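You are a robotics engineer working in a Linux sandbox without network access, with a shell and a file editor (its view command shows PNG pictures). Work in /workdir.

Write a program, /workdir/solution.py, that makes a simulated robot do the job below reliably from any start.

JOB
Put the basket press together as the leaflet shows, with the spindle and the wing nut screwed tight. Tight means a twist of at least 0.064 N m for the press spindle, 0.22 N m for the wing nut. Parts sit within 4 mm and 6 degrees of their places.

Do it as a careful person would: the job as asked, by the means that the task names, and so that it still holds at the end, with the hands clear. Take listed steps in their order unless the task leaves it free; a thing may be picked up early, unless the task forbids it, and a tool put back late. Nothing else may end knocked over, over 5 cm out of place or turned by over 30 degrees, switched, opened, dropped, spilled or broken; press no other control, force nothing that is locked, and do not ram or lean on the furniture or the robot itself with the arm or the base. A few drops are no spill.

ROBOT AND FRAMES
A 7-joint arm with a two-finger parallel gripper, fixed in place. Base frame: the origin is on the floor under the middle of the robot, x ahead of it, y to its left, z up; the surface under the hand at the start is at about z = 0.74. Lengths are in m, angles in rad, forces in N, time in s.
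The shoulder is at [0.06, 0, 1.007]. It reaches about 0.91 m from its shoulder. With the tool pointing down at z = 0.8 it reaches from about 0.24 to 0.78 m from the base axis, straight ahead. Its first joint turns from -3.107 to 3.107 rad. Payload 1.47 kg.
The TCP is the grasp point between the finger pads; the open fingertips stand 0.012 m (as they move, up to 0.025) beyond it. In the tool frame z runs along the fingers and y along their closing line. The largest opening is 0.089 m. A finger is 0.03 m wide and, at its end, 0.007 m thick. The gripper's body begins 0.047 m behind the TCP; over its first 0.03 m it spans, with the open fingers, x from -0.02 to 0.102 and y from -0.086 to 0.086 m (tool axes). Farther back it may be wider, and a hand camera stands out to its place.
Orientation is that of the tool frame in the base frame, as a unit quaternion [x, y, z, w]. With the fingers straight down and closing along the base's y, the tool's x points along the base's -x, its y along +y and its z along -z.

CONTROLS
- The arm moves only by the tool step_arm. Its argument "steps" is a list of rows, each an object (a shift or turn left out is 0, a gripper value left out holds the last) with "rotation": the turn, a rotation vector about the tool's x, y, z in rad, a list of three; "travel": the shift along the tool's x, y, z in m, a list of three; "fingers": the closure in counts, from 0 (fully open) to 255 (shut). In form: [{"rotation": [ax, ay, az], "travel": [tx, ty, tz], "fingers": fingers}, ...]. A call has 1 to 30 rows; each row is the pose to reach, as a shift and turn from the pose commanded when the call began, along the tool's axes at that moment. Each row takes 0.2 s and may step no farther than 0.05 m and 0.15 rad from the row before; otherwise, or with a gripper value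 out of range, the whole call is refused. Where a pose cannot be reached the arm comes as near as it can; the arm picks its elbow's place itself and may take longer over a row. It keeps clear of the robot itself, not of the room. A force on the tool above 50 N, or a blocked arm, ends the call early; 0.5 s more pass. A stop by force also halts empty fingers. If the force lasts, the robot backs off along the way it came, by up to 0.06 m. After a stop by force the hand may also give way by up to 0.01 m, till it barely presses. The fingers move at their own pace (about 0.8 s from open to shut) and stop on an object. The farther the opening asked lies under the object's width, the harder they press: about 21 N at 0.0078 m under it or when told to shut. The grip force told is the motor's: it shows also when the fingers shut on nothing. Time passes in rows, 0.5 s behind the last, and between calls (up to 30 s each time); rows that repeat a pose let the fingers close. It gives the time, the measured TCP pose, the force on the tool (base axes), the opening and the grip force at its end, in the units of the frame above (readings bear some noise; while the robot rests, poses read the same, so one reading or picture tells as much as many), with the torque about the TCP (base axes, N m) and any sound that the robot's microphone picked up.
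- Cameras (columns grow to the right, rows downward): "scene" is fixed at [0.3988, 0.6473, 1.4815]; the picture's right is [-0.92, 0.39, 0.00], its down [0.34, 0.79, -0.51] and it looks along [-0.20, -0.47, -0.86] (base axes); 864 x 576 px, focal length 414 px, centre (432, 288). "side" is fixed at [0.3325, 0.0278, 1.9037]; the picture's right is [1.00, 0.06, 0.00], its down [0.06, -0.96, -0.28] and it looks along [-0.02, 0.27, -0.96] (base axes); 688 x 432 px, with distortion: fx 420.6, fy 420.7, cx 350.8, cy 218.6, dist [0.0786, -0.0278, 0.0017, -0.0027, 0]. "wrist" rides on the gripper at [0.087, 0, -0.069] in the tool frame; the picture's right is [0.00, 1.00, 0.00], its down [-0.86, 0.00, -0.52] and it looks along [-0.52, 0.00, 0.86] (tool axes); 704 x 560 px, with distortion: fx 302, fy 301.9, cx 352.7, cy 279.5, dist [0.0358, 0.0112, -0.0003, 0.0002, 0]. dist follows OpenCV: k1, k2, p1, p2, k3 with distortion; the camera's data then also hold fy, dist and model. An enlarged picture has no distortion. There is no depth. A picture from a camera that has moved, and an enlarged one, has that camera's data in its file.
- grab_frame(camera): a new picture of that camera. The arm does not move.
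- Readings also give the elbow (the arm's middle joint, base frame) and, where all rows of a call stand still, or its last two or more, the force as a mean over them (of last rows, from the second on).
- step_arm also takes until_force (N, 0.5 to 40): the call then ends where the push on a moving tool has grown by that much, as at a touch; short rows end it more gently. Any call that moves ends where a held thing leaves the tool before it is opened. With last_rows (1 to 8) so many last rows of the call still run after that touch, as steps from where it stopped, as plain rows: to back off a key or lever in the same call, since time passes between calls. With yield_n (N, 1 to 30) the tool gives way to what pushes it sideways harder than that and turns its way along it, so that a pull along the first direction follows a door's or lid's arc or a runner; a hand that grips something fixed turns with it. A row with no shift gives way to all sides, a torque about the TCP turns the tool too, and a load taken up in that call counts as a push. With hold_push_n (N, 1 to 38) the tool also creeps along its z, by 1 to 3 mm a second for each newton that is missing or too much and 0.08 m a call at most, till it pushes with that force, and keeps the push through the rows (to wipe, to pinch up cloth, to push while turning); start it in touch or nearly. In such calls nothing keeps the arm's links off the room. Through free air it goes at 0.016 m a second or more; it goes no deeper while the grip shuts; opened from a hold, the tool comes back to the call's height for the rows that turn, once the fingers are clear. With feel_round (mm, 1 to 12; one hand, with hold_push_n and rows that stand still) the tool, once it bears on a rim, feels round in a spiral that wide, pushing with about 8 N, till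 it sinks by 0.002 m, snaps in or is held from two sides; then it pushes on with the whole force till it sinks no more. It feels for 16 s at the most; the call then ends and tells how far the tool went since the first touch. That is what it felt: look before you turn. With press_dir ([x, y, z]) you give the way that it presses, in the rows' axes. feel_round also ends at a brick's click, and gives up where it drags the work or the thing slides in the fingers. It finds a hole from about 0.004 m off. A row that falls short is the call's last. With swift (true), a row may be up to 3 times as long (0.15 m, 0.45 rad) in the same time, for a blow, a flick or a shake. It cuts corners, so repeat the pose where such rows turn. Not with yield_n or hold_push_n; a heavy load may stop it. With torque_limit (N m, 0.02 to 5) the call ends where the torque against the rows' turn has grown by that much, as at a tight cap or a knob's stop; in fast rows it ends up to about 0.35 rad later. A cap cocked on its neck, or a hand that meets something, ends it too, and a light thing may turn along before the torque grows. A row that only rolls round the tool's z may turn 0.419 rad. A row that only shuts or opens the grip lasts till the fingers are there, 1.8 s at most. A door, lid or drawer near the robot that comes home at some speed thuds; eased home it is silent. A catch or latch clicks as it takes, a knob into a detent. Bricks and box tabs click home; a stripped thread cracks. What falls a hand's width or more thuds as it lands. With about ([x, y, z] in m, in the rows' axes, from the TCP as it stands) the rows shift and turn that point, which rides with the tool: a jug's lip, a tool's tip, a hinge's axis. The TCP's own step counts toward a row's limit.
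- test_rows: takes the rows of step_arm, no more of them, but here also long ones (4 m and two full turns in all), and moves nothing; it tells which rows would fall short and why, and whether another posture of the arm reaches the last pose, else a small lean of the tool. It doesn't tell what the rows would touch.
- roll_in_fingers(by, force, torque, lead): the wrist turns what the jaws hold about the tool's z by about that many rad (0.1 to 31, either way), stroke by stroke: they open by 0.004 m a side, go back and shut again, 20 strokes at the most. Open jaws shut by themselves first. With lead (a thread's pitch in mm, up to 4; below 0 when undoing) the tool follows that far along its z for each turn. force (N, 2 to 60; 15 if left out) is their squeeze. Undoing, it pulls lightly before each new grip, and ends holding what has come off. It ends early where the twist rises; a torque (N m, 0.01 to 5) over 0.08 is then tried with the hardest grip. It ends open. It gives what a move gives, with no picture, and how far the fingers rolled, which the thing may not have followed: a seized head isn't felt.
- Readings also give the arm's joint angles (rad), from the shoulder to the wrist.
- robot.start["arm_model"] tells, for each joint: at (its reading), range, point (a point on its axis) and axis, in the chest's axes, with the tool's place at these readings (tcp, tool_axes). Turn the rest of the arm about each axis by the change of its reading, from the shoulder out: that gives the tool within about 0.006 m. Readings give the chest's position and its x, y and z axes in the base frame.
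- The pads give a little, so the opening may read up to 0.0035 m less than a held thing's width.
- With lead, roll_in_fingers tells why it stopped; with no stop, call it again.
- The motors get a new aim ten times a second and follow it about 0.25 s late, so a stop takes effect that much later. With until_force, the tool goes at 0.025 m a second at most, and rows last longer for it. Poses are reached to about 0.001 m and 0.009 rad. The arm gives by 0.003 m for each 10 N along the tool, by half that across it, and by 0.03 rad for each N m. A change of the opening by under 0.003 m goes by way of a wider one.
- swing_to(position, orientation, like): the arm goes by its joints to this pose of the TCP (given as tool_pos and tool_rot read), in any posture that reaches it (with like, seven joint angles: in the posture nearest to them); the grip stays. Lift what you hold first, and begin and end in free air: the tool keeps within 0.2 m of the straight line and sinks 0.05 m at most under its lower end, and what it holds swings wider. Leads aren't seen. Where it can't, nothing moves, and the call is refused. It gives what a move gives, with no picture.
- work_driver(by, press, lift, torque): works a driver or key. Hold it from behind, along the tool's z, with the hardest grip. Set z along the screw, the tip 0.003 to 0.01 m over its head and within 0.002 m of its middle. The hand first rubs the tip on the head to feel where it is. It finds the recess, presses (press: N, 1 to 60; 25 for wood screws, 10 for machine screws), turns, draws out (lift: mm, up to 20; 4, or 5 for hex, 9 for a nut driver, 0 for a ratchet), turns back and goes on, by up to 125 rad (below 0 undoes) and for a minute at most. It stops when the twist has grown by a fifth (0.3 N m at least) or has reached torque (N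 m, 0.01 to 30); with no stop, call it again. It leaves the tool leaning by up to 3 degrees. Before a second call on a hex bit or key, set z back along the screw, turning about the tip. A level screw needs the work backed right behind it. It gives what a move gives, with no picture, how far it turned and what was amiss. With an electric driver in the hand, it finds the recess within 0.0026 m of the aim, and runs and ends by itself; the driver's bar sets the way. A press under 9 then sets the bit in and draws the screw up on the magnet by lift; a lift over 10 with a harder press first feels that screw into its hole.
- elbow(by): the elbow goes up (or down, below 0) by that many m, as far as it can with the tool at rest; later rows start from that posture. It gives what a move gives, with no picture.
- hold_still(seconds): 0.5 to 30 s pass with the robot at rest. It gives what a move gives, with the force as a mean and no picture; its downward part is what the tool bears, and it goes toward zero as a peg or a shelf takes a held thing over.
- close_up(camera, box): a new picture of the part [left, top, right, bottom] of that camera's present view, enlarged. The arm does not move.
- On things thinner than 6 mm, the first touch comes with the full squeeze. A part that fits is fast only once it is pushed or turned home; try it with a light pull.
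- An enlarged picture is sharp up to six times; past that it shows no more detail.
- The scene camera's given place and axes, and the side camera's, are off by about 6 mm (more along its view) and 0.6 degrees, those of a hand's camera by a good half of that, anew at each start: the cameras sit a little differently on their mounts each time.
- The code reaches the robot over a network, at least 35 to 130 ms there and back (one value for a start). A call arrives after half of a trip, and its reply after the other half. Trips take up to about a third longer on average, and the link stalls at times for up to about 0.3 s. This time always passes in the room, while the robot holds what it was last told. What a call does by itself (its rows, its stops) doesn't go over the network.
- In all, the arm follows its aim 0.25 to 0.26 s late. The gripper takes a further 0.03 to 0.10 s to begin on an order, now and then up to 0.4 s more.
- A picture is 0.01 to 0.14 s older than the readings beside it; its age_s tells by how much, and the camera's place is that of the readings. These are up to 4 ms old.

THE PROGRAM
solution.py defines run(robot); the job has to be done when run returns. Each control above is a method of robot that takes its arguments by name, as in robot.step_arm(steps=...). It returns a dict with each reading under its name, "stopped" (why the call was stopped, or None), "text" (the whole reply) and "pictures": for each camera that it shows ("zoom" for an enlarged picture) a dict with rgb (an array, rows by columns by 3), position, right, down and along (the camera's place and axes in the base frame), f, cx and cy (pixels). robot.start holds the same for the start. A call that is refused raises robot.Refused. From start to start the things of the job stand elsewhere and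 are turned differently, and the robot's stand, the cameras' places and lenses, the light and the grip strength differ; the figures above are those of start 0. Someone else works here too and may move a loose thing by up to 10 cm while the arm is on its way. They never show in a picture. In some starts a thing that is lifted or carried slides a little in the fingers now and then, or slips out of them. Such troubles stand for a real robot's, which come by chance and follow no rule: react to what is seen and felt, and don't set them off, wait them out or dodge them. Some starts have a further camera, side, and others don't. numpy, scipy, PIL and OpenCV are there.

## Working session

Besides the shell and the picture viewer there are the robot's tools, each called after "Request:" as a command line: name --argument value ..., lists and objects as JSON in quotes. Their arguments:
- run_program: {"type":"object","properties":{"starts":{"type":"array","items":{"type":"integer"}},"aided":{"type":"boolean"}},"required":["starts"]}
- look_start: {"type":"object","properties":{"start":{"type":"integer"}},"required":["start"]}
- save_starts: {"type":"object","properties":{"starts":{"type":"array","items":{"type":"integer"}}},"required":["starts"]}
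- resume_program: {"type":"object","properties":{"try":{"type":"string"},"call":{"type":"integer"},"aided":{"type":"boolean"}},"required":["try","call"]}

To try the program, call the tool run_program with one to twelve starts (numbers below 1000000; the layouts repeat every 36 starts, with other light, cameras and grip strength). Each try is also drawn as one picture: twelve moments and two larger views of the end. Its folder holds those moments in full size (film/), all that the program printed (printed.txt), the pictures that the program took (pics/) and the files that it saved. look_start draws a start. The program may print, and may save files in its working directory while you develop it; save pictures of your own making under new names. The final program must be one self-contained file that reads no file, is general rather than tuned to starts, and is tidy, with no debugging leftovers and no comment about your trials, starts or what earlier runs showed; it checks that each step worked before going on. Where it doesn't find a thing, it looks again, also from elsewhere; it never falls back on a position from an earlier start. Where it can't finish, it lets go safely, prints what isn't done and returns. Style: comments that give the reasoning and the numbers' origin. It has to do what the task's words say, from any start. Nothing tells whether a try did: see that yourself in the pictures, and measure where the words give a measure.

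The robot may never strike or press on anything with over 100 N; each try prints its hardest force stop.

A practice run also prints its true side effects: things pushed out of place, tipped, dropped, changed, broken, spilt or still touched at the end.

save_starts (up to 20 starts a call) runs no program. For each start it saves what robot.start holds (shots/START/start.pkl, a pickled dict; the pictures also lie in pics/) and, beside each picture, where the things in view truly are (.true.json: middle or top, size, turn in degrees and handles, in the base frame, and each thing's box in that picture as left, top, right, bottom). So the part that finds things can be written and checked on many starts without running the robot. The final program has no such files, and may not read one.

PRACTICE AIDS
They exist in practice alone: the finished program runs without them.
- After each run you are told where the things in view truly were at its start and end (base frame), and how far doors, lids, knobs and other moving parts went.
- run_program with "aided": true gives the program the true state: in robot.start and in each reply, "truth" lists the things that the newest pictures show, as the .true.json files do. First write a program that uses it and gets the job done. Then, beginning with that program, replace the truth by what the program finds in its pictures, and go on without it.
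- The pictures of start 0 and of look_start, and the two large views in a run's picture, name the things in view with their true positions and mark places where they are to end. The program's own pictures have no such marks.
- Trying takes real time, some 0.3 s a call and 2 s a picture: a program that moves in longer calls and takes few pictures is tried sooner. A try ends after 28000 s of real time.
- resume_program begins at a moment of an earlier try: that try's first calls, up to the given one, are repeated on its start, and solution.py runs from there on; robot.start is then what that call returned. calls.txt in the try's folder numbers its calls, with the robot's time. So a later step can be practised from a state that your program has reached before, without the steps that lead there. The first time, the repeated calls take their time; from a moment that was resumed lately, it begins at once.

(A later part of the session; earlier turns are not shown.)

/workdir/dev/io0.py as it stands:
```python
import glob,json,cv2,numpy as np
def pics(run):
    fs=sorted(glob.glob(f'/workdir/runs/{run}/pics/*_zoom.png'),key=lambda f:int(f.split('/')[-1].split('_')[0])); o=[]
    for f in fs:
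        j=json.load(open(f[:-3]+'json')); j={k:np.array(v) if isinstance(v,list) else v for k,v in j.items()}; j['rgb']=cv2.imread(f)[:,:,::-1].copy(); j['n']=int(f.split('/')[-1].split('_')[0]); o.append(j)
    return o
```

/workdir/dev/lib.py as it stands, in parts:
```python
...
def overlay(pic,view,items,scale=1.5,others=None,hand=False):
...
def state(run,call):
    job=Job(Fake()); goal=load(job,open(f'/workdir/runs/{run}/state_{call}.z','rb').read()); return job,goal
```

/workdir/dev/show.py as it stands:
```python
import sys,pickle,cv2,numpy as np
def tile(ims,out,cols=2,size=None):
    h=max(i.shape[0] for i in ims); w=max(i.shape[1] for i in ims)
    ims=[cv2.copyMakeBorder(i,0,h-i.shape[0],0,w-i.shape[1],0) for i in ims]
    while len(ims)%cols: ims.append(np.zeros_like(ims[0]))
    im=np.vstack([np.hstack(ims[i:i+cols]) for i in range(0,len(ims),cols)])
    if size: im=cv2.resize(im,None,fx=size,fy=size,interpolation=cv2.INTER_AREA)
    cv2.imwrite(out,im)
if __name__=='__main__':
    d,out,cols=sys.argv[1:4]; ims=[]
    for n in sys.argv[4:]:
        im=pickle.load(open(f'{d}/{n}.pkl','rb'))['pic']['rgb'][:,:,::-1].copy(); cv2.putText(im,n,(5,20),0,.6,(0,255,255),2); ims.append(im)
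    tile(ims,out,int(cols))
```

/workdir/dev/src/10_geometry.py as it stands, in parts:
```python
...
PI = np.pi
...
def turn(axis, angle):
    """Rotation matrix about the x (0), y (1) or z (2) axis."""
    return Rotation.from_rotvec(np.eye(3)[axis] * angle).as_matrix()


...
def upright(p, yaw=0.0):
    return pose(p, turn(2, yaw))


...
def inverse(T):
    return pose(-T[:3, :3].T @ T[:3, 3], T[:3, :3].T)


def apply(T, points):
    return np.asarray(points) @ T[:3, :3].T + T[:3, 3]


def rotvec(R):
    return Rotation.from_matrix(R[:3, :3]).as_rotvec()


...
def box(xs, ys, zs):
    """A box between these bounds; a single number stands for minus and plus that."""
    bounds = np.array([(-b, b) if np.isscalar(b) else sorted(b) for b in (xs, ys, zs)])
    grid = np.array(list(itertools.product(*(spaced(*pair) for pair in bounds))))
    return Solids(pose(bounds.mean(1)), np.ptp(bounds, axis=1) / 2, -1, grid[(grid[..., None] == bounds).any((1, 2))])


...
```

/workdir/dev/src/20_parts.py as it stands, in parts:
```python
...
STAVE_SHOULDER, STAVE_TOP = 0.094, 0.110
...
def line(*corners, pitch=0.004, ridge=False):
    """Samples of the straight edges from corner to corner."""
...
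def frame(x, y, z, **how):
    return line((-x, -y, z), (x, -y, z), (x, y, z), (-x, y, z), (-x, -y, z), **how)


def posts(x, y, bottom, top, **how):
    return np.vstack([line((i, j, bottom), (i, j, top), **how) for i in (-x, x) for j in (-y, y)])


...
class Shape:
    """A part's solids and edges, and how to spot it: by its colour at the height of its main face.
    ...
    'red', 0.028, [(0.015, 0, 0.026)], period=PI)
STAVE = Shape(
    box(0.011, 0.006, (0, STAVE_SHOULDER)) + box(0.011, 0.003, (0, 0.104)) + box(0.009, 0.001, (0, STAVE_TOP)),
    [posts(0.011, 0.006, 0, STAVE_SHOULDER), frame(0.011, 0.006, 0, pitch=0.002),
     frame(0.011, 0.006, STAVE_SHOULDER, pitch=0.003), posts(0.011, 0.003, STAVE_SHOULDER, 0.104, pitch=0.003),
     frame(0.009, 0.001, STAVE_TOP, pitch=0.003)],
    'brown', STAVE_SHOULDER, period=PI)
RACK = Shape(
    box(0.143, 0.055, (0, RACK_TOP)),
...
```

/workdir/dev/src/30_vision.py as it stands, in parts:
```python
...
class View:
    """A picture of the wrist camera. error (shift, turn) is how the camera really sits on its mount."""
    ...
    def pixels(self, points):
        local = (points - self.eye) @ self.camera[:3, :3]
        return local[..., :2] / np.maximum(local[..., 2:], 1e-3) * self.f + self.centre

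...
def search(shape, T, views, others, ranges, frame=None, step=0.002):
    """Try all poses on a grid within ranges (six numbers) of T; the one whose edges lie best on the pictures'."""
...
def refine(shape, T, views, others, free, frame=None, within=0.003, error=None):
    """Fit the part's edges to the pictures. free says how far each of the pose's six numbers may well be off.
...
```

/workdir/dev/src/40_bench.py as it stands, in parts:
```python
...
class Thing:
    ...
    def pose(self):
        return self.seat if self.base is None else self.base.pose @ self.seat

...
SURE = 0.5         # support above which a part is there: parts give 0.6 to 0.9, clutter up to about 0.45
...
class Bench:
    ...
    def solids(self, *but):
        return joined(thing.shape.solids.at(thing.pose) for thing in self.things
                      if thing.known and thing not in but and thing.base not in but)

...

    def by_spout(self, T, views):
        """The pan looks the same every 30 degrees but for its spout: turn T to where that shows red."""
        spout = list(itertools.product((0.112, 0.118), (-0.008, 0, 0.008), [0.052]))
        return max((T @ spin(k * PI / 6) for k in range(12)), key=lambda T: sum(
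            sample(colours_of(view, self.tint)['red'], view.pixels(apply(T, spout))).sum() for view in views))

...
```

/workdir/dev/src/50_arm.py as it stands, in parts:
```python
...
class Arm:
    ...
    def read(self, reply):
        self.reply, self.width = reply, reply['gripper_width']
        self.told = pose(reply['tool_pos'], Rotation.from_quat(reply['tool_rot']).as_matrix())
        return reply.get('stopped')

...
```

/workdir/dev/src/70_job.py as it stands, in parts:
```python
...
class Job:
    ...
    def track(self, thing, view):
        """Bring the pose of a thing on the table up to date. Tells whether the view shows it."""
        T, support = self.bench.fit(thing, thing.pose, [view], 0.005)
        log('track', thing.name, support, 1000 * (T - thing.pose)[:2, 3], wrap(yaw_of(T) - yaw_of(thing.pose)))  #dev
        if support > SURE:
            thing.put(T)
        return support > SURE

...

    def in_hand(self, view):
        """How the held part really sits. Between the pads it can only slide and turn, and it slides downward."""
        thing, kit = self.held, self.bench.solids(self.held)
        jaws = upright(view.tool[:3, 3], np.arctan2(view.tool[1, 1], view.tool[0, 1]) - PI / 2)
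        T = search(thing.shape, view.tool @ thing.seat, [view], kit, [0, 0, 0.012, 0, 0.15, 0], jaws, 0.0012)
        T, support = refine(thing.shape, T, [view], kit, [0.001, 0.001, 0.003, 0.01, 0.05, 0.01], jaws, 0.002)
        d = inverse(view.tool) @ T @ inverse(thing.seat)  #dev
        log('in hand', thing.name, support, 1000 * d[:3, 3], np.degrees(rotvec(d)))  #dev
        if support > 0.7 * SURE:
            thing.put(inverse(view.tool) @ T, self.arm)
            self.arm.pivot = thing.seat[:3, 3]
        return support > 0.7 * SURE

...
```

View /workdir/dev/a.jpg

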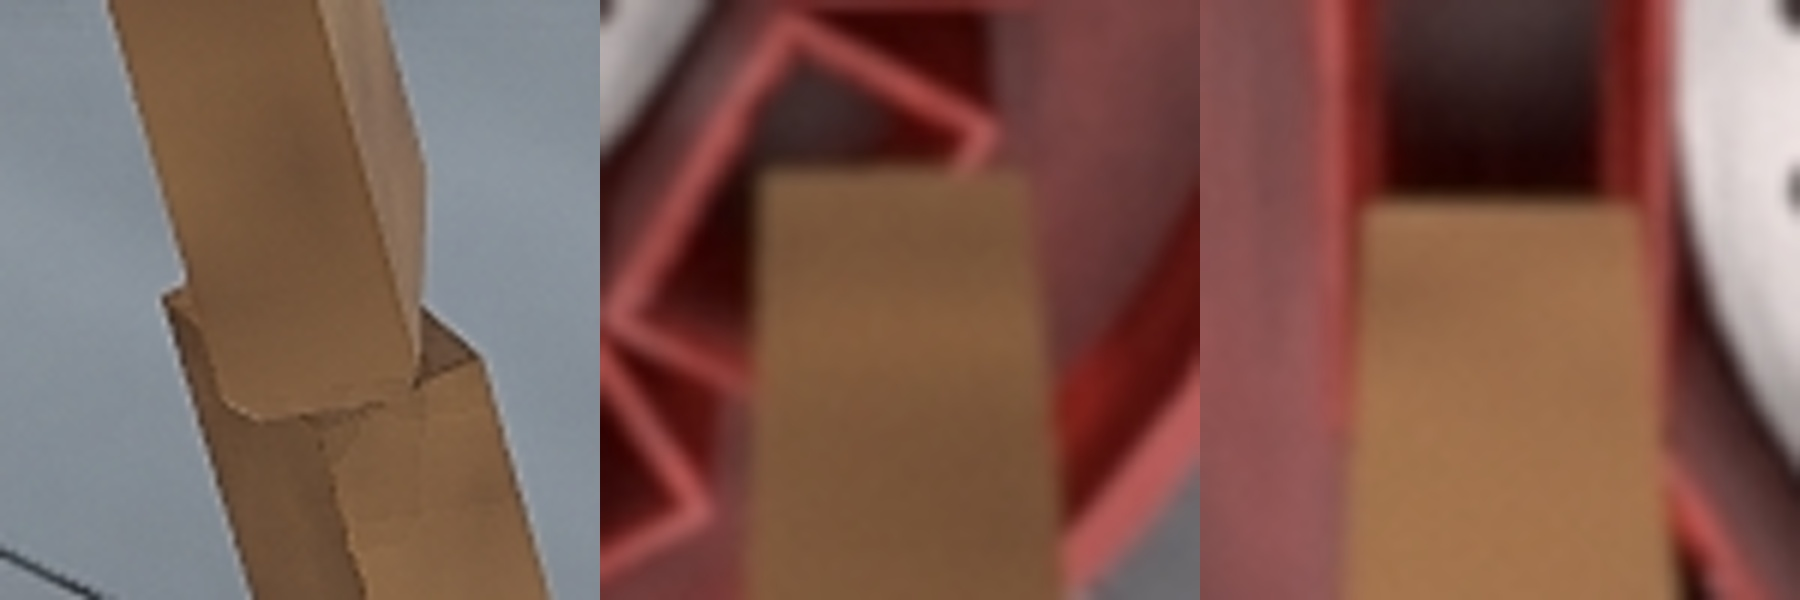

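```bash
cd /workdir/dev; python3 - <<'EOF'
s=open('src/20_parts.py').read()
old=s[s.index("STAVE = Shape("):s.index("RACK = Shape(")]
new='''STAVE = Shape(      # the foot is chamfered for 3 mm, the tenon for its last 6 mm
    box(0.011, 0.006, (0.003, STAVE_SHOULDER)) + box(0.011, 0.003, (STAVE_SHOULDER, 0.104))
    + box(0.009, 0.001, (0, STAVE_TOP)),
    [posts(0.011, 0.006, 0.003, STAVE_SHOULDER, pitch=0.006), frame(0.011, 0.006, 0.003, pitch=0.002),
     frame(0.011, 0.006, STAVE_SHOULDER, pitch=0.003), frame(0.009, 0.001, STAVE_TOP, pitch=0.004)]
    + [line((0.011 * i, 0.003 * j, STAVE_SHOULDER), (0.011 * i, 0.003 * j, 0.104), (0.009 * i, 0.001 * j, STAVE_TOP),
            pitch=0.002) for i in (-1, 1) for j in (-1, 1)],
    'brown', STAVE_SHOULDER, period=PI)
'''
s=s.replace(old,new)
open('src/20_parts.py','w').write(s)
s=open('src/40_bench.py').read()
s=s.replace('''    def by_spout(self''','''    def fit_held(self, thing, view):
        """The pose of a held part, and its support. Between the pads it can only slide and turn."""
        T, shape, others = view.tool @ thing.seat, thing.shape, self.solids(thing)
        jaws = upright(view.tool[:3, 3], np.arctan2(view.tool[1, 1], view.tool[0, 1]) - PI / 2)
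        # It slides downward. A slide toward the camera would hardly show, so none is looked for.
        slid = search(shape, T, [view], others, [0, 0, 0.024, 0, 0.3, 0], jaws, 0.002)
        slid = search(shape, slid, [view], others, [0, 0, 0.004, 0, 0.04, 0], jaws, 0.001)
        fits = [refine(shape, start, [view], others, [0.001, 0.001, 0.003, 0.01, 0.05, 0.01], jaws, 0.002)
                for start in (T, slid)]
        return fits[int(fits[1][1] > fits[0][1] + 0.03)]

    def by_spout(self''')
open('src/40_bench.py','w').write(s)
s=open('src/70_job.py').read()
old=s[s.index("    def in_hand(self, view):"):s.index("        d = inverse(view.tool) @ T @ inverse(thing.seat)  #dev")]
new='''    def in_hand(self, view):
        """Bring the seat of the held part up to date. Tells whether the view shows it."""
        thing = self.held
        T, support = self.bench.fit_held(thing, view)
'''
s=s.replace(old,new).replace("support > 0.7 * SURE","support > SURE")
open('src/70_job.py','w').write(s)
EOF
cat > t8.py <<'EOF'
from lib import *
job,goal=state('014_start23',126)
err=job.arm.error; ims=[]; b=job.bench; th=job.held
P={p['n']:p for p in pics('014_start23')+pics('015_start23')}
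for n in [66,95,122,148,155]:
    p=P[n]; v=View(p,.012,err); th.seat=inverse(job.grip.seat); T0=v.tool@th.seat
    def show(T,q): d=inverse(v.tool)@T@inverse(T0)@v.tool; return f"{q:.2f} {(1000*d[:3,3]).round(1)} {np.degrees(rotvec(d)).round(1)} foot {(1000*(inverse(v.tool)@(T-T0))[:3,3]).round(1)}"
    t=time.time(); T,q=b.fit_held(th,v); print(n,show(T,q),round(time.time()-t,1))
    for dz,a in [(.005,0),(-.012,.05),(0,.15),(.015,-.1)]:
        th.seat=pose((0,0,dz),turn(1,a))@inverse(job.grip.seat); print('     ',dz,a,show(*b.fit_held(th,v)))
    im=overlay(p,v,[(STAVE,T)],2.2); u=(v.pixels(apply(T,[0,0,.06]))*2.2).astype(int); ims.append(im[max(0,u[1]-300):u[1]+400,u[0]-130:u[0]+130])
tile(ims,'a.jpg',5,1.2)
EOF
python3 t8.py
```

```text
66 0.81 [-0.   0.1  0.2] [ 0.   0.1 -0. ] foot [0.1 0.  0.2] 0.2
      0.005 0 0.81 [-0.   0.1  0.2] [ 0.   0.1 -0. ] foot [0.1 0.  0.2]
      -0.012 0.05 0.79 [ 0.8  0.1 -0.4] [-0.  -0.2 -0. ] foot [ 0.5  0.1 -0.4]
      0 0.15 0.81 [-0.   0.1  0.2] [ 0.   0.1 -0.1] foot [0.1 0.1 0.2]
      0.015 -0.1 0.79 [ 1.   0.1 -0.5] [ 0.  -0.4  0. ] foot [ 0.5  0.1 -0.5]
95 0.85 [0.1 0.1 1.8] [ 0.3  0.2 -0. ] foot [ 0.5 -0.3  1.8] 0.1
      0.005 0 0.85 [-0.   0.1  1.9] [ 0.3  0.2 -0. ] foot [ 0.4 -0.3  1.9]
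      -0.012 0.05 0.60 [  1.5   0.3 -15. ] [ 0.1 -3.6 -0. ] foot [ -4.4   0.1 -15.2]
      0 0.15 0.85 [0.  0.1 1.8] [0.3 0.2 0. ] foot [ 0.4 -0.3  1.8]
      0.015 -0.1 0.83 [0.9 0.1 1.3] [ 0.3 -0.2 -0. ] foot [ 0.6 -0.4  1.3]
122 0.80 [-0.   0.   0.6] [ 0.  -0.1  0. ] foot [-0.2 -0.1  0.6] 0.1
      0.005 0 0.80 [-0.1  0.   0.7] [ 0.  -0.1  0. ] foot [-0.3 -0.1  0.7]
      -0.012 0.05 0.47 [ -0.5   0.  -11.1] [-0.   3.9  0. ] foot [  5.9   0.  -11.3]
      0 0.15 0.80 [-0.   0.   0.7] [ 0.1 -0.1  0.1] foot [-0.3 -0.1  0.6]
      0.015 -0.1 0.79 [0.8 0.  0.1] [ 0.  -0.5 -0. ] foot [-0.  -0.1  0.1]
148 0.84 [0.  0.1 1.5] [ 0.2  0.1 -0.1] foot [ 0.2 -0.2  1.5] 0.1
      0.005 0 0.84 [-0.   0.1  1.5] [ 0.2  0.1 -0.1] foot [ 0.2 -0.2  1.5]
      -0.012 0.05 0.53 [ -0.2  -0.1 -11.5] [ 0.   2.7 -0. ] foot [  4.2  -0.2 -11.6]
      0 0.15 0.84 [-0.   0.1  1.5] [ 0.2  0.1 -0.1] foot [ 0.2 -0.2  1.5]
      0.015 -0.1 0.82 [0.9 0.1 0.9] [ 0.2 -0.3 -0. ] foot [ 0.4 -0.2  0.8]
155 0.86 [-0.   0.1 16.3] [ 0.4  0.4 -0. ] foot [ 0.7 -0.6 16.3] 0.1
      0.005 0 0.86 [-0.1  0.1 16.3] [ 0.4  0.5 -0. ] foot [ 0.7 -0.6 16.3]
      -0.012 0.05 0.49 [ -0.3   0.  -11.4] [0.3 3.  0. ] foot [  4.6  -0.4 -11.6]
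      0 0.15 0.86 [-0.   0.1 16.3] [ 0.4  0.5 -0. ] foot [ 0.7 -0.6 16.3]
      0.015 -0.1 0.84 [ 1.3  0.  15.2] [ 0.4 -0.2 -0.1] foot [ 1.1 -0.7 15.2]
```

View /workdir/dev/a.jpg

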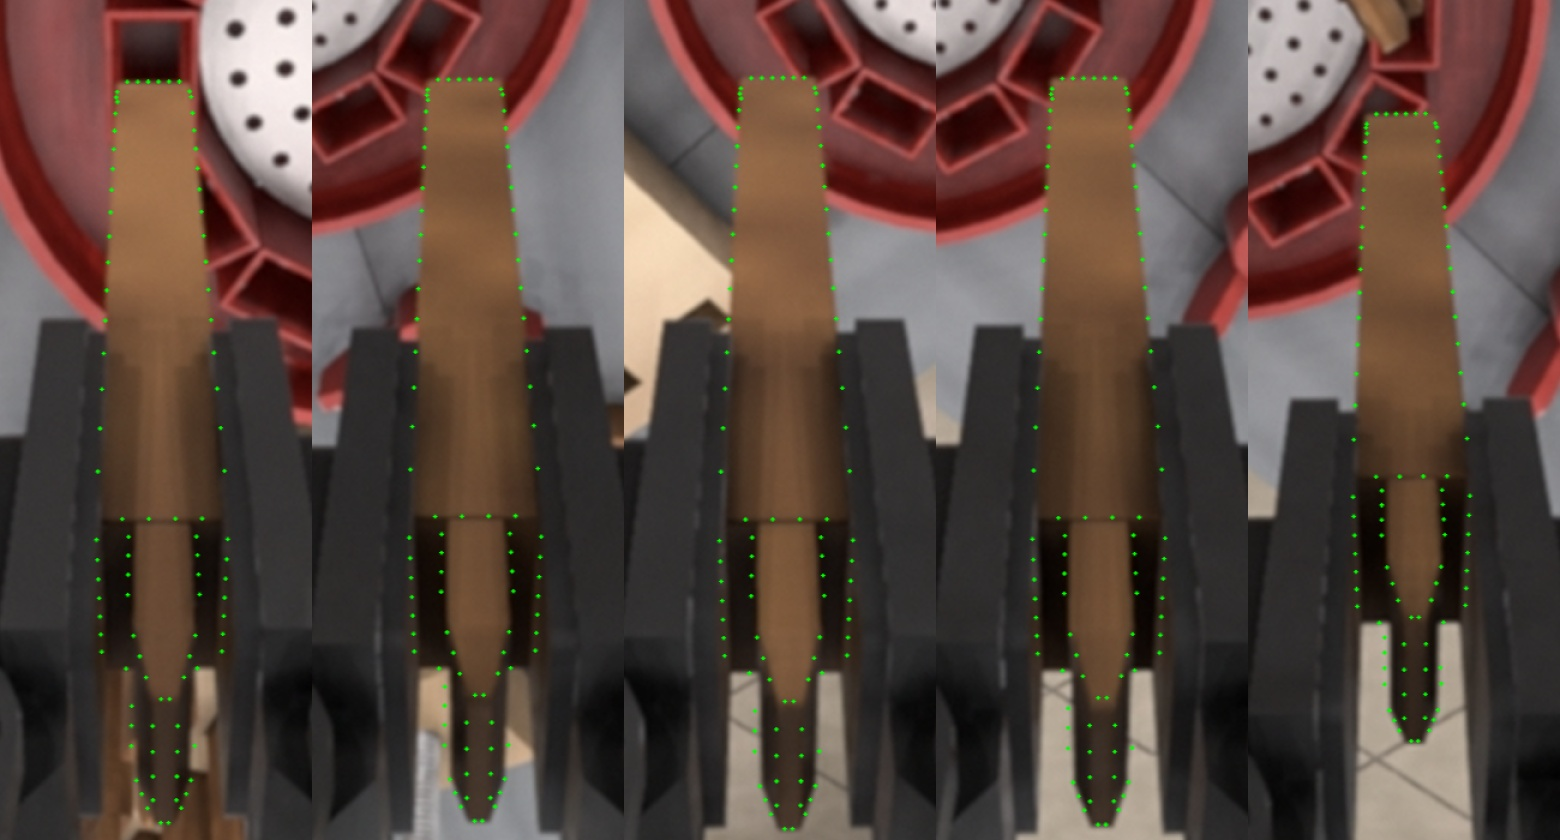

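```bash
cd /workdir; grep -h -i -B1 -A1 "roll" runs/00[789]_start*/printed.txt | cut -c1-400 | head -40; cat runs/010_start23/printed.txt | cut -c1-200 | tail -32
```

```text
chest axes: [[1.0, 0.0, 0.0], [0.0, 1.0, 0.0], [0.0, 0.0, 1.0]]
fingers rolled: 12.601
strokes: 6
--
chest axes: [[1.0, 0.0, 0.0], [0.0, 1.0, 0.0], [0.0, 0.0, 1.0]]
fingers rolled: 11.921
strokes: 7
--
chest axes: [[1.0, 0.0, 0.0], [0.0, 1.0, 0.0], [0.0, 0.0, 1.0]]
fingers rolled: 0.0
strokes: 2
--
chest axes: [[1.0, 0.0, 0.0], [0.0, 1.0, 0.0], [0.0, 0.0, 1.0]]
fingers rolled: 0.017
strokes: 2
--
chest axes: [[1.0, 0.0, 0.0], [0.0, 1.0, 0.0], [0.0, 0.0, 1.0]]
fingers rolled: 12.601
strokes: 6
--
chest axes: [[1.0, 0.0, 0.0], [0.0, 1.0, 0.0], [0.0, 0.0, 1.0]]
fingers rolled: 11.921
strokes: 7
--
chest axes: [[1.0, 0.0, 0.0], [0.0, 1.0, 0.0], [0.0, 0.0, 1.0]]
fingers rolled: 0.017
strokes: 2
--
chest axes: [[1.0, 0.0, 0.0], [0.0, 1.0, 0.0], [0.0, 0.0, 1.0]]
fingers rolled: 0.0
strokes: 2
5 turn t: 352.1 | tool_pos: [0.4988, 0.048, 0.9737] | wrist_force: [1.0, -1.8, 1.9] | moment: [-0.04, 0.02, 0.0] | gripper_width: 0.0301 | grip_force: 22.9 1.6
6 grip t: 358.6 | tool_pos: [0.4987, 0.0477, 0.973] | wrist_force: [1.2, -0.8, 0.6] | mean force: [0.53, 0.29, -0.08] | moment: [0.01, -0.03, 0.0] | gripper_width: 0.0299 | grip_force: 22.4
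6 turn t: 363.8 | tool_pos: [0.4986, 0.048, 0.9719] | wrist_force: [3.0, 1.7, 0.3] | moment: [-0.04, 0.01, 0.0] | gripper_width: 0.0299 | grip_force: 23.1 1.592
7 grip t: 370.3 | tool_pos: [0.4989, 0.0469, 0.9719] | wrist_force: [0.2, 0.3, -0.2] | mean force: [0.06, 0.17, -0.04] | moment: [0.02, 0.01, 0.01] | gripper_width: 0.0302 | grip_force: 23.7
7 turn t: 375.4 | tool_pos: [0.4987, 0.0488, 0.9707] | wrist_force: [3.6, 2.8, 0.0] | moment: [0.02, 0.12, -0.03] | gripper_width: 0.0302 | grip_force: 23.6 1.606
8 grip t: 381.9 | tool_pos: [0.4987, 0.0483, 0.9701] | wrist_force: [2.7, 0.5, 0.2] | mean force: [1.63, 0.43, 0.21] | moment: [0.0, -0.04, 0.0] | gripper_width: 0.0301 | grip_force: 23.1
8 turn t: 387.2 | tool_pos: [0.4989, 0.0476, 0.9689] | wrist_force: [0.2, -0.4, 0.3] | moment: [-0.03, 0.02, 0.03] | gripper_width: 0.0301 | grip_force: 22.8 1.606
9 grip t: 393.6 | tool_pos: [0.4987, 0.0471, 0.9692] | wrist_force: [3.4, -0.3, 0.1] | mean force: [2.49, 0.22, 0.13] | moment: [-0.02, -0.06, 0.02] | gripper_width: 0.0303 | grip_force: 22.8
9 turn t: 398.8 | tool_pos: [0.4987, 0.0487, 0.9683] | wrist_force: [0.7, 2.1, 1.6] | moment: [0.02, 0.07, 0.01] | gripper_width: 0.0303 | grip_force: 22.7 1.613
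10 grip t: 405.2 | tool_pos: [0.4989, 0.0475, 0.9675] | wrist_force: [-0.2, 0.2, -0.4] | mean force: [0.04, 0.12, -0.21] | moment: [0.01, -0.02, -0.03] | gripper_width: 0.0299 | grip_force: 22.5
10 turn t: 410.4 | tool_pos: [0.4988, 0.0485, 0.9664] | wrist_force: [0.7, 0.5, -0.2] | moment: [0.0, 0.03, 0.0] | gripper_width: 0.0299 | grip_force: 22.4 1.609
11 grip t: 416.7 | tool_pos: [0.4989, 0.047, 0.9659] | wrist_force: [0.0, 0.3, -0.1] | mean force: [0.2, -0.08, 0.3] | moment: [-0.01, 0.0, -0.01] | gripper_width: 0.0298 | grip_force: 22.7
11 turn t: 420.7 | tool_pos: [0.4981, 0.0483, 0.9652] | wrist_force: [0.2, 0.2, 0.0] | moment: [0.04, 0.0, -0.13] | gripper_width: 0.0298 | grip_force: 23.0 | stopped in row 16: the torque grew by the
t: 420.7
tool_pos: [0.4981, 0.0483, 0.9652]
tool_rot: [0.975, -0.223, 0.001, 0.001]
wrist_force: [0.2, 0.2, 0.0]
moment: [0.04, 0.0, -0.13]
gripper_width: 0.0298
grip_force: 23.0
joint angles: [0.206, -0.091, -0.093, 2.149, -0.014, 1.084, 0.571]
elbow: [0.0839, -0.0001, 1.305]
joints allow a turn about the tool's z of: [2.443, -3.665]
chest position: [0.0, -0.0, 1.0068]
chest axes: [[1.0, 0.0, 0.0], [0.0, 1.0, 0.0], [0.0, 0.0, 1.0]]
stopped in row 16: the torque grew by the amount asked; the commanded pose is now the measured one
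0.2 t: 425.2 | tool_pos: [0.4981, 0.0487, 0.9652] | wrist_force: [-0.4, 0.6, 0.8] | moment: [-0.01, -0.01, -0.13] | gripper_width: 0.0288 | grip_force: 23.2 | stopped in row 12: the torque grew by the
t: 426.8 | tool_pos: [0.498, 0.0487, 0.9652] | wrist_force: [-0.4, 0.6, -0.4] | mean force: [0.04, 0.17, 0.17] | moment: [0.0, -0.03, -0.11] | gripper_width: 0.0288 | grip_force: 23.3
0.3 t: 430.5 | tool_pos: [0.4982, 0.049, 0.9649] | wrist_force: [-0.4, -0.3, 0.4] | moment: [0.01, 0.02, -0.03] | gripper_width: 0.0293 | grip_force: 23.1 | stopped in row 9: the torque grew by the am
t: 432.1 | tool_pos: [0.4982, 0.049, 0.9649] | wrist_force: [0.0, 0.3, 0.4] | mean force: [0.18, -0.08, 0.03] | moment: [-0.01, 0.0, -0.06] | gripper_width: 0.0293 | grip_force: 22.7
0.35 t: 434.4 | tool_pos: [0.4984, 0.049, 0.9649] | wrist_force: [0.3, -0.5, 0.0] | moment: [0.02, 0.0, -0.14] | gripper_width: 0.029 | grip_force: 22.1 | stopped in row 5: the torque grew by the amou
t: 436.0 | tool_pos: [0.4984, 0.049, 0.9649] | wrist_force: [1.0, -0.4, -0.2] | mean force: [0.43, -0.19, -0.14] | moment: [0.04, 0.03, -0.11] | gripper_width: 0.029 | grip_force: 22.9
```

```bash
cd /workdir; grep -h -A4 "fingers rolled" runs/007_start23/printed.txt | cut -c1-300 | head -24
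```

```text
fingers rolled: 12.601
strokes: 6
t: 180.8
tool_pos: [0.4998, 0.0485, 0.9603]
tool_rot: [0.992, 0.123, -0.007, 0.005]
--
fingers rolled: 11.921
strokes: 7
stopped: the twist at the wrist rose to the torque asked for
t: 191.9
tool_pos: [0.4999, 0.0484, 0.9603]
--
fingers rolled: 0.0
strokes: 2
stopped: the twist at the wrist rose to the torque asked for
t: 203.4
tool_pos: [0.5001, 0.0484, 0.9603]
--
fingers rolled: 0.017
strokes: 2
stopped: the twist at the wrist rose to the torque asked for
```

```bash
cd /workdir; ls dev dev/src; wc -l dev/src/*; cat dev/src/10_geometry.py dev/src/20_parts.py
```

```text
dev:
a.jpg
b.jpg
base0.py
build.py
c.jpg
cal23.pkl
d.jpg
d1.py
devtail.py
e.jpg
e1.py
e2.py
e3.py
e4.py
e5.py
fit0.py
h.py
io0.py
kin0.py
last.sh
leaf.png
lib.py
m_pan.py
m_rest.py
m_scene0.jpg
m_scene1.jpg
m_scene2.jpg
m_scene3.jpg
m_side0.jpg
m_side1.jpg
m_side2.jpg
m_side3.jpg
m_st.py
mont.py
pics.py
show.py
src
t1.py
t2.py
t3.py
t4.py
t5.py
t6.py
t7.py
t8.py
top23.jpg
top29.jpg
truth.py
x1.py

dev/src:
10_geometry.py
20_parts.py
30_vision.py
40_bench.py
50_arm.py
60_plan.py
70_job.py
  173 dev/src/10_geometry.py
  217 dev/src/20_parts.py
  251 dev/src/30_vision.py
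  165 dev/src/40_bench.py
  115 dev/src/50_arm.py
  154 dev/src/60_plan.py
  289 dev/src/70_job.py
 1364 total
import collections
import copy
import functools
import itertools

import cv2
import numpy as np
from scipy.ndimage import distance_transform_edt, gaussian_filter1d, map_coordinates
from scipy.optimize import least_squares
from scipy.spatial.transform import Rotation

PI = np.pi
UP = np.array([0.0, 0.0, 1.0])


# ---------------------------------------------------------------------------
# Poses (4 x 4 matrices) and solids
# ---------------------------------------------------------------------------

def turn(axis, angle):
    """Rotation matrix about the x (0), y (1) or z (2) axis."""
    return Rotation.from_rotvec(np.eye(3)[axis] * angle).as_matrix()


def pose(p=(0, 0, 0), R=np.eye(3)):
    T = np.eye(4)
    T[:3, :3], T[:3, 3] = R, p
    return T


def upright(p, yaw=0.0):
    return pose(p, turn(2, yaw))


def spin(angle):
    return upright((0, 0, 0), angle)


def shifted(T, by):
    return pose(T[:3, 3] + by, T[:3, :3])


def inverse(T):
    return pose(-T[:3, :3].T @ T[:3, 3], T[:3, :3].T)


def apply(T, points):
    return np.asarray(points) @ T[:3, :3].T + T[:3, 3]


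def rotvec(R):
    return Rotation.from_matrix(R[:3, :3]).as_rotvec()


def yaw_of(T):
    return np.arctan2(T[1, 0] - T[0, 1], T[0, 0] + T[1, 1])


def lean_of(T):
    return np.arccos(np.clip(T[2, 2], -1, 1))


def wrap(angle, period=2 * PI):
    return (angle + period / 2) % period - period / 2


def level(angle):
    """Level unit vector with this heading."""
    return np.array([np.cos(angle), np.sin(angle), 0.0])


def length(v):
    return np.linalg.norm(v, axis=-1)


def apart(A, B):
    """Level distance between two poses."""
    return length(A[:2, 3] - B[:2, 3])


def ramp(x, low, high):
    return np.clip((x - low) / (high - low), 0, 1)


CUBE = np.array(list(itertools.product((-1, 1), repeat=3)))
DRUM = np.array([level(k * PI / 8) + z * UP for k in range(16) for z in (-1, 1)])


class Solids:
    """A set of boxes and tubes, for clearances and for what hides what.

    Each has a pose, three half sizes and, for a tube, the radius of the middle of its wall (below 0
    for a box); the first half size of a tube is half its wall. skin holds points on the surfaces.
    """

    def __init__(self, poses=(), halves=(), radii=(), skin=()):
        self.poses, self.halves = np.reshape(poses, (-1, 4, 4)), np.reshape(halves, (-1, 3))
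        self.radii, self.skin = np.reshape(radii, -1), np.reshape(skin, (-1, 3))

    def __add__(self, other):
        return joined([self, other])

    def at(self, T):
        return Solids(T @ self.poses, self.halves, self.radii, apply(T, self.skin))

    def near(self, points, within):
        """Those solids that may come within this distance of the points."""
        centres = self.poses[:, :3, 3]
        sizes = self.halves + np.maximum(self.radii, 0)[:, None] * [1, 1, 0]
        spans = np.einsum('nij,nj->ni', abs(self.poses[:, :3, :3]), sizes) + within
        keep = ((centres + spans > points.min(0)) & (centres - spans < points.max(0))).all(1)
        return Solids(self.poses[keep], self.halves[keep], self.radii[keep])

    def distance(self, points):
        """Distance of each point from the nearest solid, below 0 inside one."""
        local = self.poses[:, :3, :3].transpose(0, 2, 1) @ (points.T - self.poses[:, :3, 3:])
        tubes = self.radii >= 0
        local[tubes, 0] = np.sqrt(local[tubes, 0] ** 2 + local[tubes, 1] ** 2) - self.radii[tubes, None]
        local[tubes, 1] = 0
        out = abs(local) - self.halves[..., None]
        return (np.sqrt((np.maximum(out, 0) ** 2).sum(1)) + np.minimum(out.max(1), 0)).min(0, initial=1)

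    def gap(self, other, most=0.03):
        """The least distance from another set, or most if it is more."""
        for one, points in ((self, other.skin), (other, self.skin)):
            if len(one.skin):
                points = points[((points > one.skin.min(0) - most) & (points < one.skin.max(0) + most)).all(1)]
                if len(points):
                    most = min(most, one.near(points, most).distance(points).min())
        return most

    def hide(self, points, eye):
        """Which of the points can't be seen from eye: each ray is walked in steps that skip no solid."""
        solids = self.near(np.vstack([points, eye]), 0)
        spans = length(eye - points)
        rays = (eye - points) / spans[:, None]
        gone = np.full(len(points), 0.002)
        hidden = np.zeros(len(points), bool)
        for _ in range(40):
            live = ~hidden & (gone < spans)
            gap = solids.distance(points[live] + gone[live, None] * rays[live])
            hidden[live] = gap < -0.0002
            gone[live] += np.maximum(gap, 0.0015)
        return hidden

    def corners(self):
        """For each solid, the points that span its hull."""
        for T, half, radius in zip(self.poses, self.halves, self.radii):
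            yield apply(T, CUBE * half if radius < 0 else DRUM * [radius + half[0], radius + half[0], half[2]])


def joined(sets):
    sets = [Solids(), *sets]
    return Solids(*(np.concatenate([getattr(one, name) for one in sets])
                    for name in ('poses', 'halves', 'radii', 'skin')))


def spaced(low, high, pitch=0.012):
    return np.linspace(low, high, int(np.ceil((high - low) / pitch)) + 1)


def box(xs, ys, zs):
    """A box between these bounds; a single number stands for minus and plus that."""
    bounds = np.array([(-b, b) if np.isscalar(b) else sorted(b) for b in (xs, ys, zs)])
    grid = np.array(list(itertools.product(*(spaced(*pair) for pair in bounds))))
    return Solids(pose(bounds.mean(1)), np.ptp(bounds, axis=1) / 2, -1, grid[(grid[..., None] == bounds).any((1, 2))])


def tube(radius, bottom, top, bore=0.0):
    wall = (radius - bore) / 2 if bore else radius
    skin = [r * level(angle) + z * UP for r in spaced(bore, radius) for z in spaced(bottom, top)
            if r == radius or z in (bottom, top) for angle in np.linspace(0, 2 * PI, int(r * 600) + 6)]
    return Solids(pose((bottom + top) / 2 * UP), (wall, wall, (top - bottom) / 2), radius - wall, skin)


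# ---------------------------------------------------------------------------
# The kit. Sizes were measured in enlarged pictures; each part's origin is the middle of its
# underside, with z up as the leaflet shows it.
# ---------------------------------------------------------------------------

TABLE = 0.74                       # as the task gives it; the calibration corrects what is seen of it
FLOOR = 0.045                      # of the pan, above the table
SOCKET_RING, SOCKET_TOP = 0.062, 0.067
STAVE_SHOULDER, STAVE_TOP = 0.094, 0.110
RACK_FLOOR, RACK_TOP = 0.006, 0.028
RACK_HOLES = [(0.046 * (i - 2.5), y) for i in range(6) for y in (-0.032, 0.032)]
STAND_FLOOR, STAND_TOP = 0.004, 0.040
SPINDLE_LENGTH = 0.196
BORE = 0.0088                      # radius of the holes that go over the spindle, under their chamfers
ROUNDED = 0.0007                   # by so much a rounded corner shifts the edge that one sees
PITCH = 0.003                      # of the spindle's thread


def circle(radius, z, ridge=False):
    """Samples of an edge: a row for each, with its place, its direction and whether it is a bright line."""
    angles = np.linspace(0, 2 * PI, int(np.clip(radius * 1500, 20, 100)), endpoint=False)
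    c, s, one = np.cos(angles), np.sin(angles), np.ones_like(angles)
    return np.c_[radius * c, radius * s, z * one, -s, c, 0 * one, ridge * one]


def line(*corners, pitch=0.004, ridge=False):
    """Samples of the straight edges from corner to corner."""
    rows = []
    for a, b in zip(np.array(corners[:-1], float), np.array(corners[1:], float)):
        count = max(2, int(length(b - a) / pitch))
        for share in np.arange(1, count + 1) / (count + 1):
            rows.append(np.r_[a + share * (b - a), (b - a) / length(b - a), ridge])
    return np.array(rows)


def frame(x, y, z, **how):
    return line((-x, -y, z), (x, -y, z), (x, y, z), (-x, y, z), (-x, -y, z), **how)


def posts(x, y, bottom, top, **how):
    return np.vstack([line((i, j, bottom), (i, j, top), **how) for i in (-x, x) for j in (-y, y)])


def moved(edges, T):
    return np.c_[apply(T, edges[:, :3]), edges[:, 3:6] @ T[:3, :3].T, edges[:, 6]]


def both_ways(edges):
    return np.vstack([edges, moved(edges, spin(PI))])


class Shape:
    """A part's solids and edges, and how to spot it: by its colour at the height of its main face.

    flanks are round walls (radius, bottom, top), whose outline depends on the view; period is the
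    turn after which the part looks the same (0: it is round).
    """

    def __init__(self, solids, edges, colour, face, flanks=(), period=0.0):
        self.solids, self.edges = solids, np.vstack(edges)
        self.colour, self.face, self.flanks, self.period = colour, face, flanks, period
        self.radius, self.height = length(solids.skin[:, :2]).max(), solids.skin[:, 2].max()

    def edges_from(self, eye):
        edges = [self.edges]
        for radius, bottom, top in self.flanks:
            aside = np.arccos(min(1, radius / length(eye[:2])))
            for angle in np.arctan2(eye[1], eye[0]) + np.array([aside, -aside]):
                foot = radius * level(angle)
                edges.append(line(foot + bottom * UP, foot + top * UP))
        return np.vstack(edges)


def socket_pose(k):
    """Of a stave in socket k, in the pan's frame, whose x points along the spout."""
    return spin(k * PI / 6) @ upright((SOCKET_RING, 0, FLOOR), PI / 2)


def ring_shape(radius, height, colour):
    return Shape(tube(radius, 0, height),
                 [circle(radius, height - ROUNDED), circle(radius, ROUNDED), circle(BORE, height - 0.0018)],
                 colour, height, [(radius, 0, height)])


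PAN = Shape(
    tube(0.098, 0, FLOOR - 0.002) + tube(0.1, 0.04, 0.059, bore=0.0958) + box((0.1, 0.124), 0.012, (0, 0.056))
    + tube(0.0708, 0.04, SOCKET_TOP - 0.001, bore=0.0535),
    [circle(0.1, 0.059), circle(0.0958, 0.059), circle(0.0083, FLOOR - 0.001)]
    + [moved(frame(0.0132, 0.0082, SOCKET_TOP - FLOOR, pitch=0.006, ridge=True), socket_pose(k)) for k in range(12)],
    'red', 0.055, period=2 * PI)
DISC = Shape(
    tube(0.051, 0, 0.003) + tube(0.014, 0, 0.024),
    [circle(0.051, 0.003), circle(0.014, 0.024 - ROUNDED), circle(BORE, 0.022)], 'bright', 0.003, [(0.014, 0.003, 0.024)])
FOLLOWER = Shape(
    tube(0.054, 0, 0.016) + tube(0.021, 0, 0.074),
    [circle(0.054, 0.016), circle(0.054, ROUNDED), circle(0.021, 0.074 - ROUNDED), circle(BORE, 0.072)],
    'wood', 0.016, [(0.021, 0.016, 0.074)])
BLOCK = ring_shape(0.026, 0.022, 'brown')
WASHER = ring_shape(0.019, 0.012, 'yellow')
HOOP = Shape(
    tube(0.069, 0, 0.015, bore=0.066) + box((0.069, 0.098), 0.007, (0.002, 0.013))
    + box((-0.098, -0.069), 0.007, (0.002, 0.013)),
    [circle(radius, z) for radius in (0.066, 0.069) for z in (0, 0.015)]
    + [both_ways(line((0.07, -0.007, z), (0.098, -0.007, z), (0.098, 0.007, z), (0.07, 0.007, z), pitch=0.003))
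       for z in (0.002, 0.013)],
    'dark', 0.008, period=PI)
WING = [(0.015, 0.024), (0.032, 0.04), (0.044, 0.04), (0.044, 0.028)]       # a wing's back, from the hub outward
NUT = Shape(
    tube(0.015, 0, 0.026) + box(0.03, 0.004, (0.008, 0.024)) + box((0.032, 0.044), 0.004, (0.026, 0.04))
    + box((-0.044, -0.032), 0.004, (0.026, 0.04)),
    [circle(0.015, 0.026 - ROUNDED), circle(0.0084, 0.026), circle(0.015, ROUNDED)]
    + [both_ways(line(*[(x, y, z) for x, z in WING], pitch=0.003)) for y in (-0.004, 0.004)]
    + [both_ways(line((0.044, -0.004, 0.04), (0.044, 0.004, 0.04), pitch=0.002))],
    'red', 0.028, [(0.015, 0, 0.026)], period=PI)
STAVE = Shape(      # the foot is chamfered for 3 mm, the tenon for its last 6 mm
    box(0.011, 0.006, (0.003, STAVE_SHOULDER)) + box(0.011, 0.003, (STAVE_SHOULDER, 0.104))
    + box(0.009, 0.001, (0, STAVE_TOP)),
    [posts(0.011, 0.006, 0.003, STAVE_SHOULDER, pitch=0.006), frame(0.011, 0.006, 0.003, pitch=0.002),
     frame(0.011, 0.006, STAVE_SHOULDER, pitch=0.003), frame(0.009, 0.001, STAVE_TOP, pitch=0.004)]
    + [line((0.011 * i, 0.003 * j, STAVE_SHOULDER), (0.011 * i, 0.003 * j, 0.104), (0.009 * i, 0.001 * j, STAVE_TOP),
            pitch=0.002) for i in (-1, 1) for j in (-1, 1)],
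    'brown', STAVE_SHOULDER, period=PI)
RACK = Shape(
    box(0.143, 0.055, (0, RACK_TOP)),
    [frame(0.143, 0.055, z, pitch=0.008) for z in (0, RACK_TOP)], 'wood', RACK_TOP, period=PI)
STAND = Shape(
    box(0.04, 0.04, (0, STAND_TOP)),
    [frame(0.04, 0.04, 0), frame(0.04, 0.04, STAND_TOP), posts(0.04, 0.04, 0, STAND_TOP)],
    'wood', STAND_TOP, period=PI / 2)
SPINDLE = Shape(
    tube(0.008, 0.006, SPINDLE_LENGTH - 0.006) + tube(0.005, 0, SPINDLE_LENGTH),
    [circle(0.005, SPINDLE_LENGTH), circle(0.005, 0)], 'bright', SPINDLE_LENGTH,
    [(0.008, 0.006, SPINDLE_LENGTH - 0.006)])


# ---------------------------------------------------------------------------
# The hand and the arm
# ---------------------------------------------------------------------------

SHOULDER = np.array([0.06, 0.0, 1.007])
OPEN = 0.089
FLIP = np.diag([1.0, -1.0, -1.0])
# The wrist camera in the tool frame, as the task gives it: its axes are right, down and along.
MOUNT = pose((0.0867, 0, -0.0693), np.array([[0, 1, 0], [-0.8556, 0, -0.5176], [-0.5176, 0, 0.8556]]).T)
PICTURE, FOCUS = (704, 560), 302
# From arm_model: the wrist's centre lies so far behind the TCP and so far aside; the two links' lengths.
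WRIST_BACK, WRIST_ASIDE, UPPER_ARM, FOREARM = 0.247, 0.076, 0.298, 0.351


def fingertip(width):
    """How far the fingertips stand beyond the TCP: they ride on links of 55 mm (12 mm open, 25 mm shut)."""
    return np.sqrt(0.055 ** 2 - (0.0355 - (OPEN - width) / 2) ** 2) - 0.030


@functools.lru_cache(None)
def finger_solids(width):
    """Pad, back of the finger and linkage on both sides, in the tool frame."""
    tip = fingertip(width)
    return joined(box(half, (side * width / 2, side * (width / 2 + thick)), (tip - front, tip - back))
                  for side in (-1, 1) for half, thick, front, back in
                  ((0.015, 0.007, 0, 0.02), (0.015, 0.013, 0.02, 0.038), (0.018, 0.034, 0.038, 0.07)))


PALM = box((-0.02, 0.04), 0.06, (-0.047, -0.09))
# The palm, the camera with its bracket, the gripper's body with the housing on its back, and the wrist.
HAND = (PALM + box((0.04, 0.108), 0.05, (-0.047, -0.105)) + box((-0.065, 0.045), 0.055, (-0.09, -0.15))
        + tube(0.05, -0.29, -0.15))


def hand_pose(p, yaw, tilt=0.0):
    """Fingers down, the camera on the side that yaw points to; a tilt swings the fingertips that way."""
    return pose(p, turn(2, yaw) @ FLIP @ turn(1, tilt))


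def polar(p):
    """Distance and heading of a point from the arm's first axis."""
    return length(p[:2] - SHOULDER[:2]), np.arctan2(p[1] - SHOULDER[1], p[0] - SHOULDER[0])


def cartesian(distance, heading, z):
    return SHOULDER * [1, 1, 0] + distance * level(heading) + z * UP


def wrist_of(T):
    behind = T[:3, 3] - WRIST_BACK * T[:3, 2]
    out = behind - SHOULDER
    out -= (out @ T[:3, 2]) * T[:3, 2]
    return behind - WRIST_ASIDE * out / length(out)


def slack(T):
    """How much farther the arm could stretch at this pose."""
    return UPPER_ARM + FOREARM - length(wrist_of(T) - SHOULDER)


def forearm_line(T):
    """Points along the forearm, with the elbow up."""
    wrist = wrist_of(T)
    span = min(length(wrist - SHOULDER), UPPER_ARM + FOREARM - 1e-6)
    along = (wrist - SHOULDER) / length(wrist - SHOULDER)
    across = UP - along[2] * along
    ahead = (span ** 2 + UPPER_ARM ** 2 - FOREARM ** 2) / (2 * span)
    elbow = SHOULDER + ahead * along + np.sqrt(max(0, UPPER_ARM ** 2 - ahead ** 2)) * across / length(across)
    return np.linspace(wrist, elbow, 12)


def to_joint_like(T):
    """A pose as distance, heading, height, roll of the wrist and lean: straight lines in these suit the arm."""
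    distance, heading = polar(T[:3, 3])
    yaw = yaw_of(T[:3, :3] @ FLIP)
    return np.r_[distance, heading, T[2, 3], wrap(yaw - heading), rotvec(turn(2, -yaw) @ T[:3, :3] @ FLIP)]


def from_joint_like(c):
    return pose(cartesian(*c[:3]), turn(2, c[1] + c[3]) @ Rotation.from_rotvec(c[4:]).as_matrix() @ FLIP)
```

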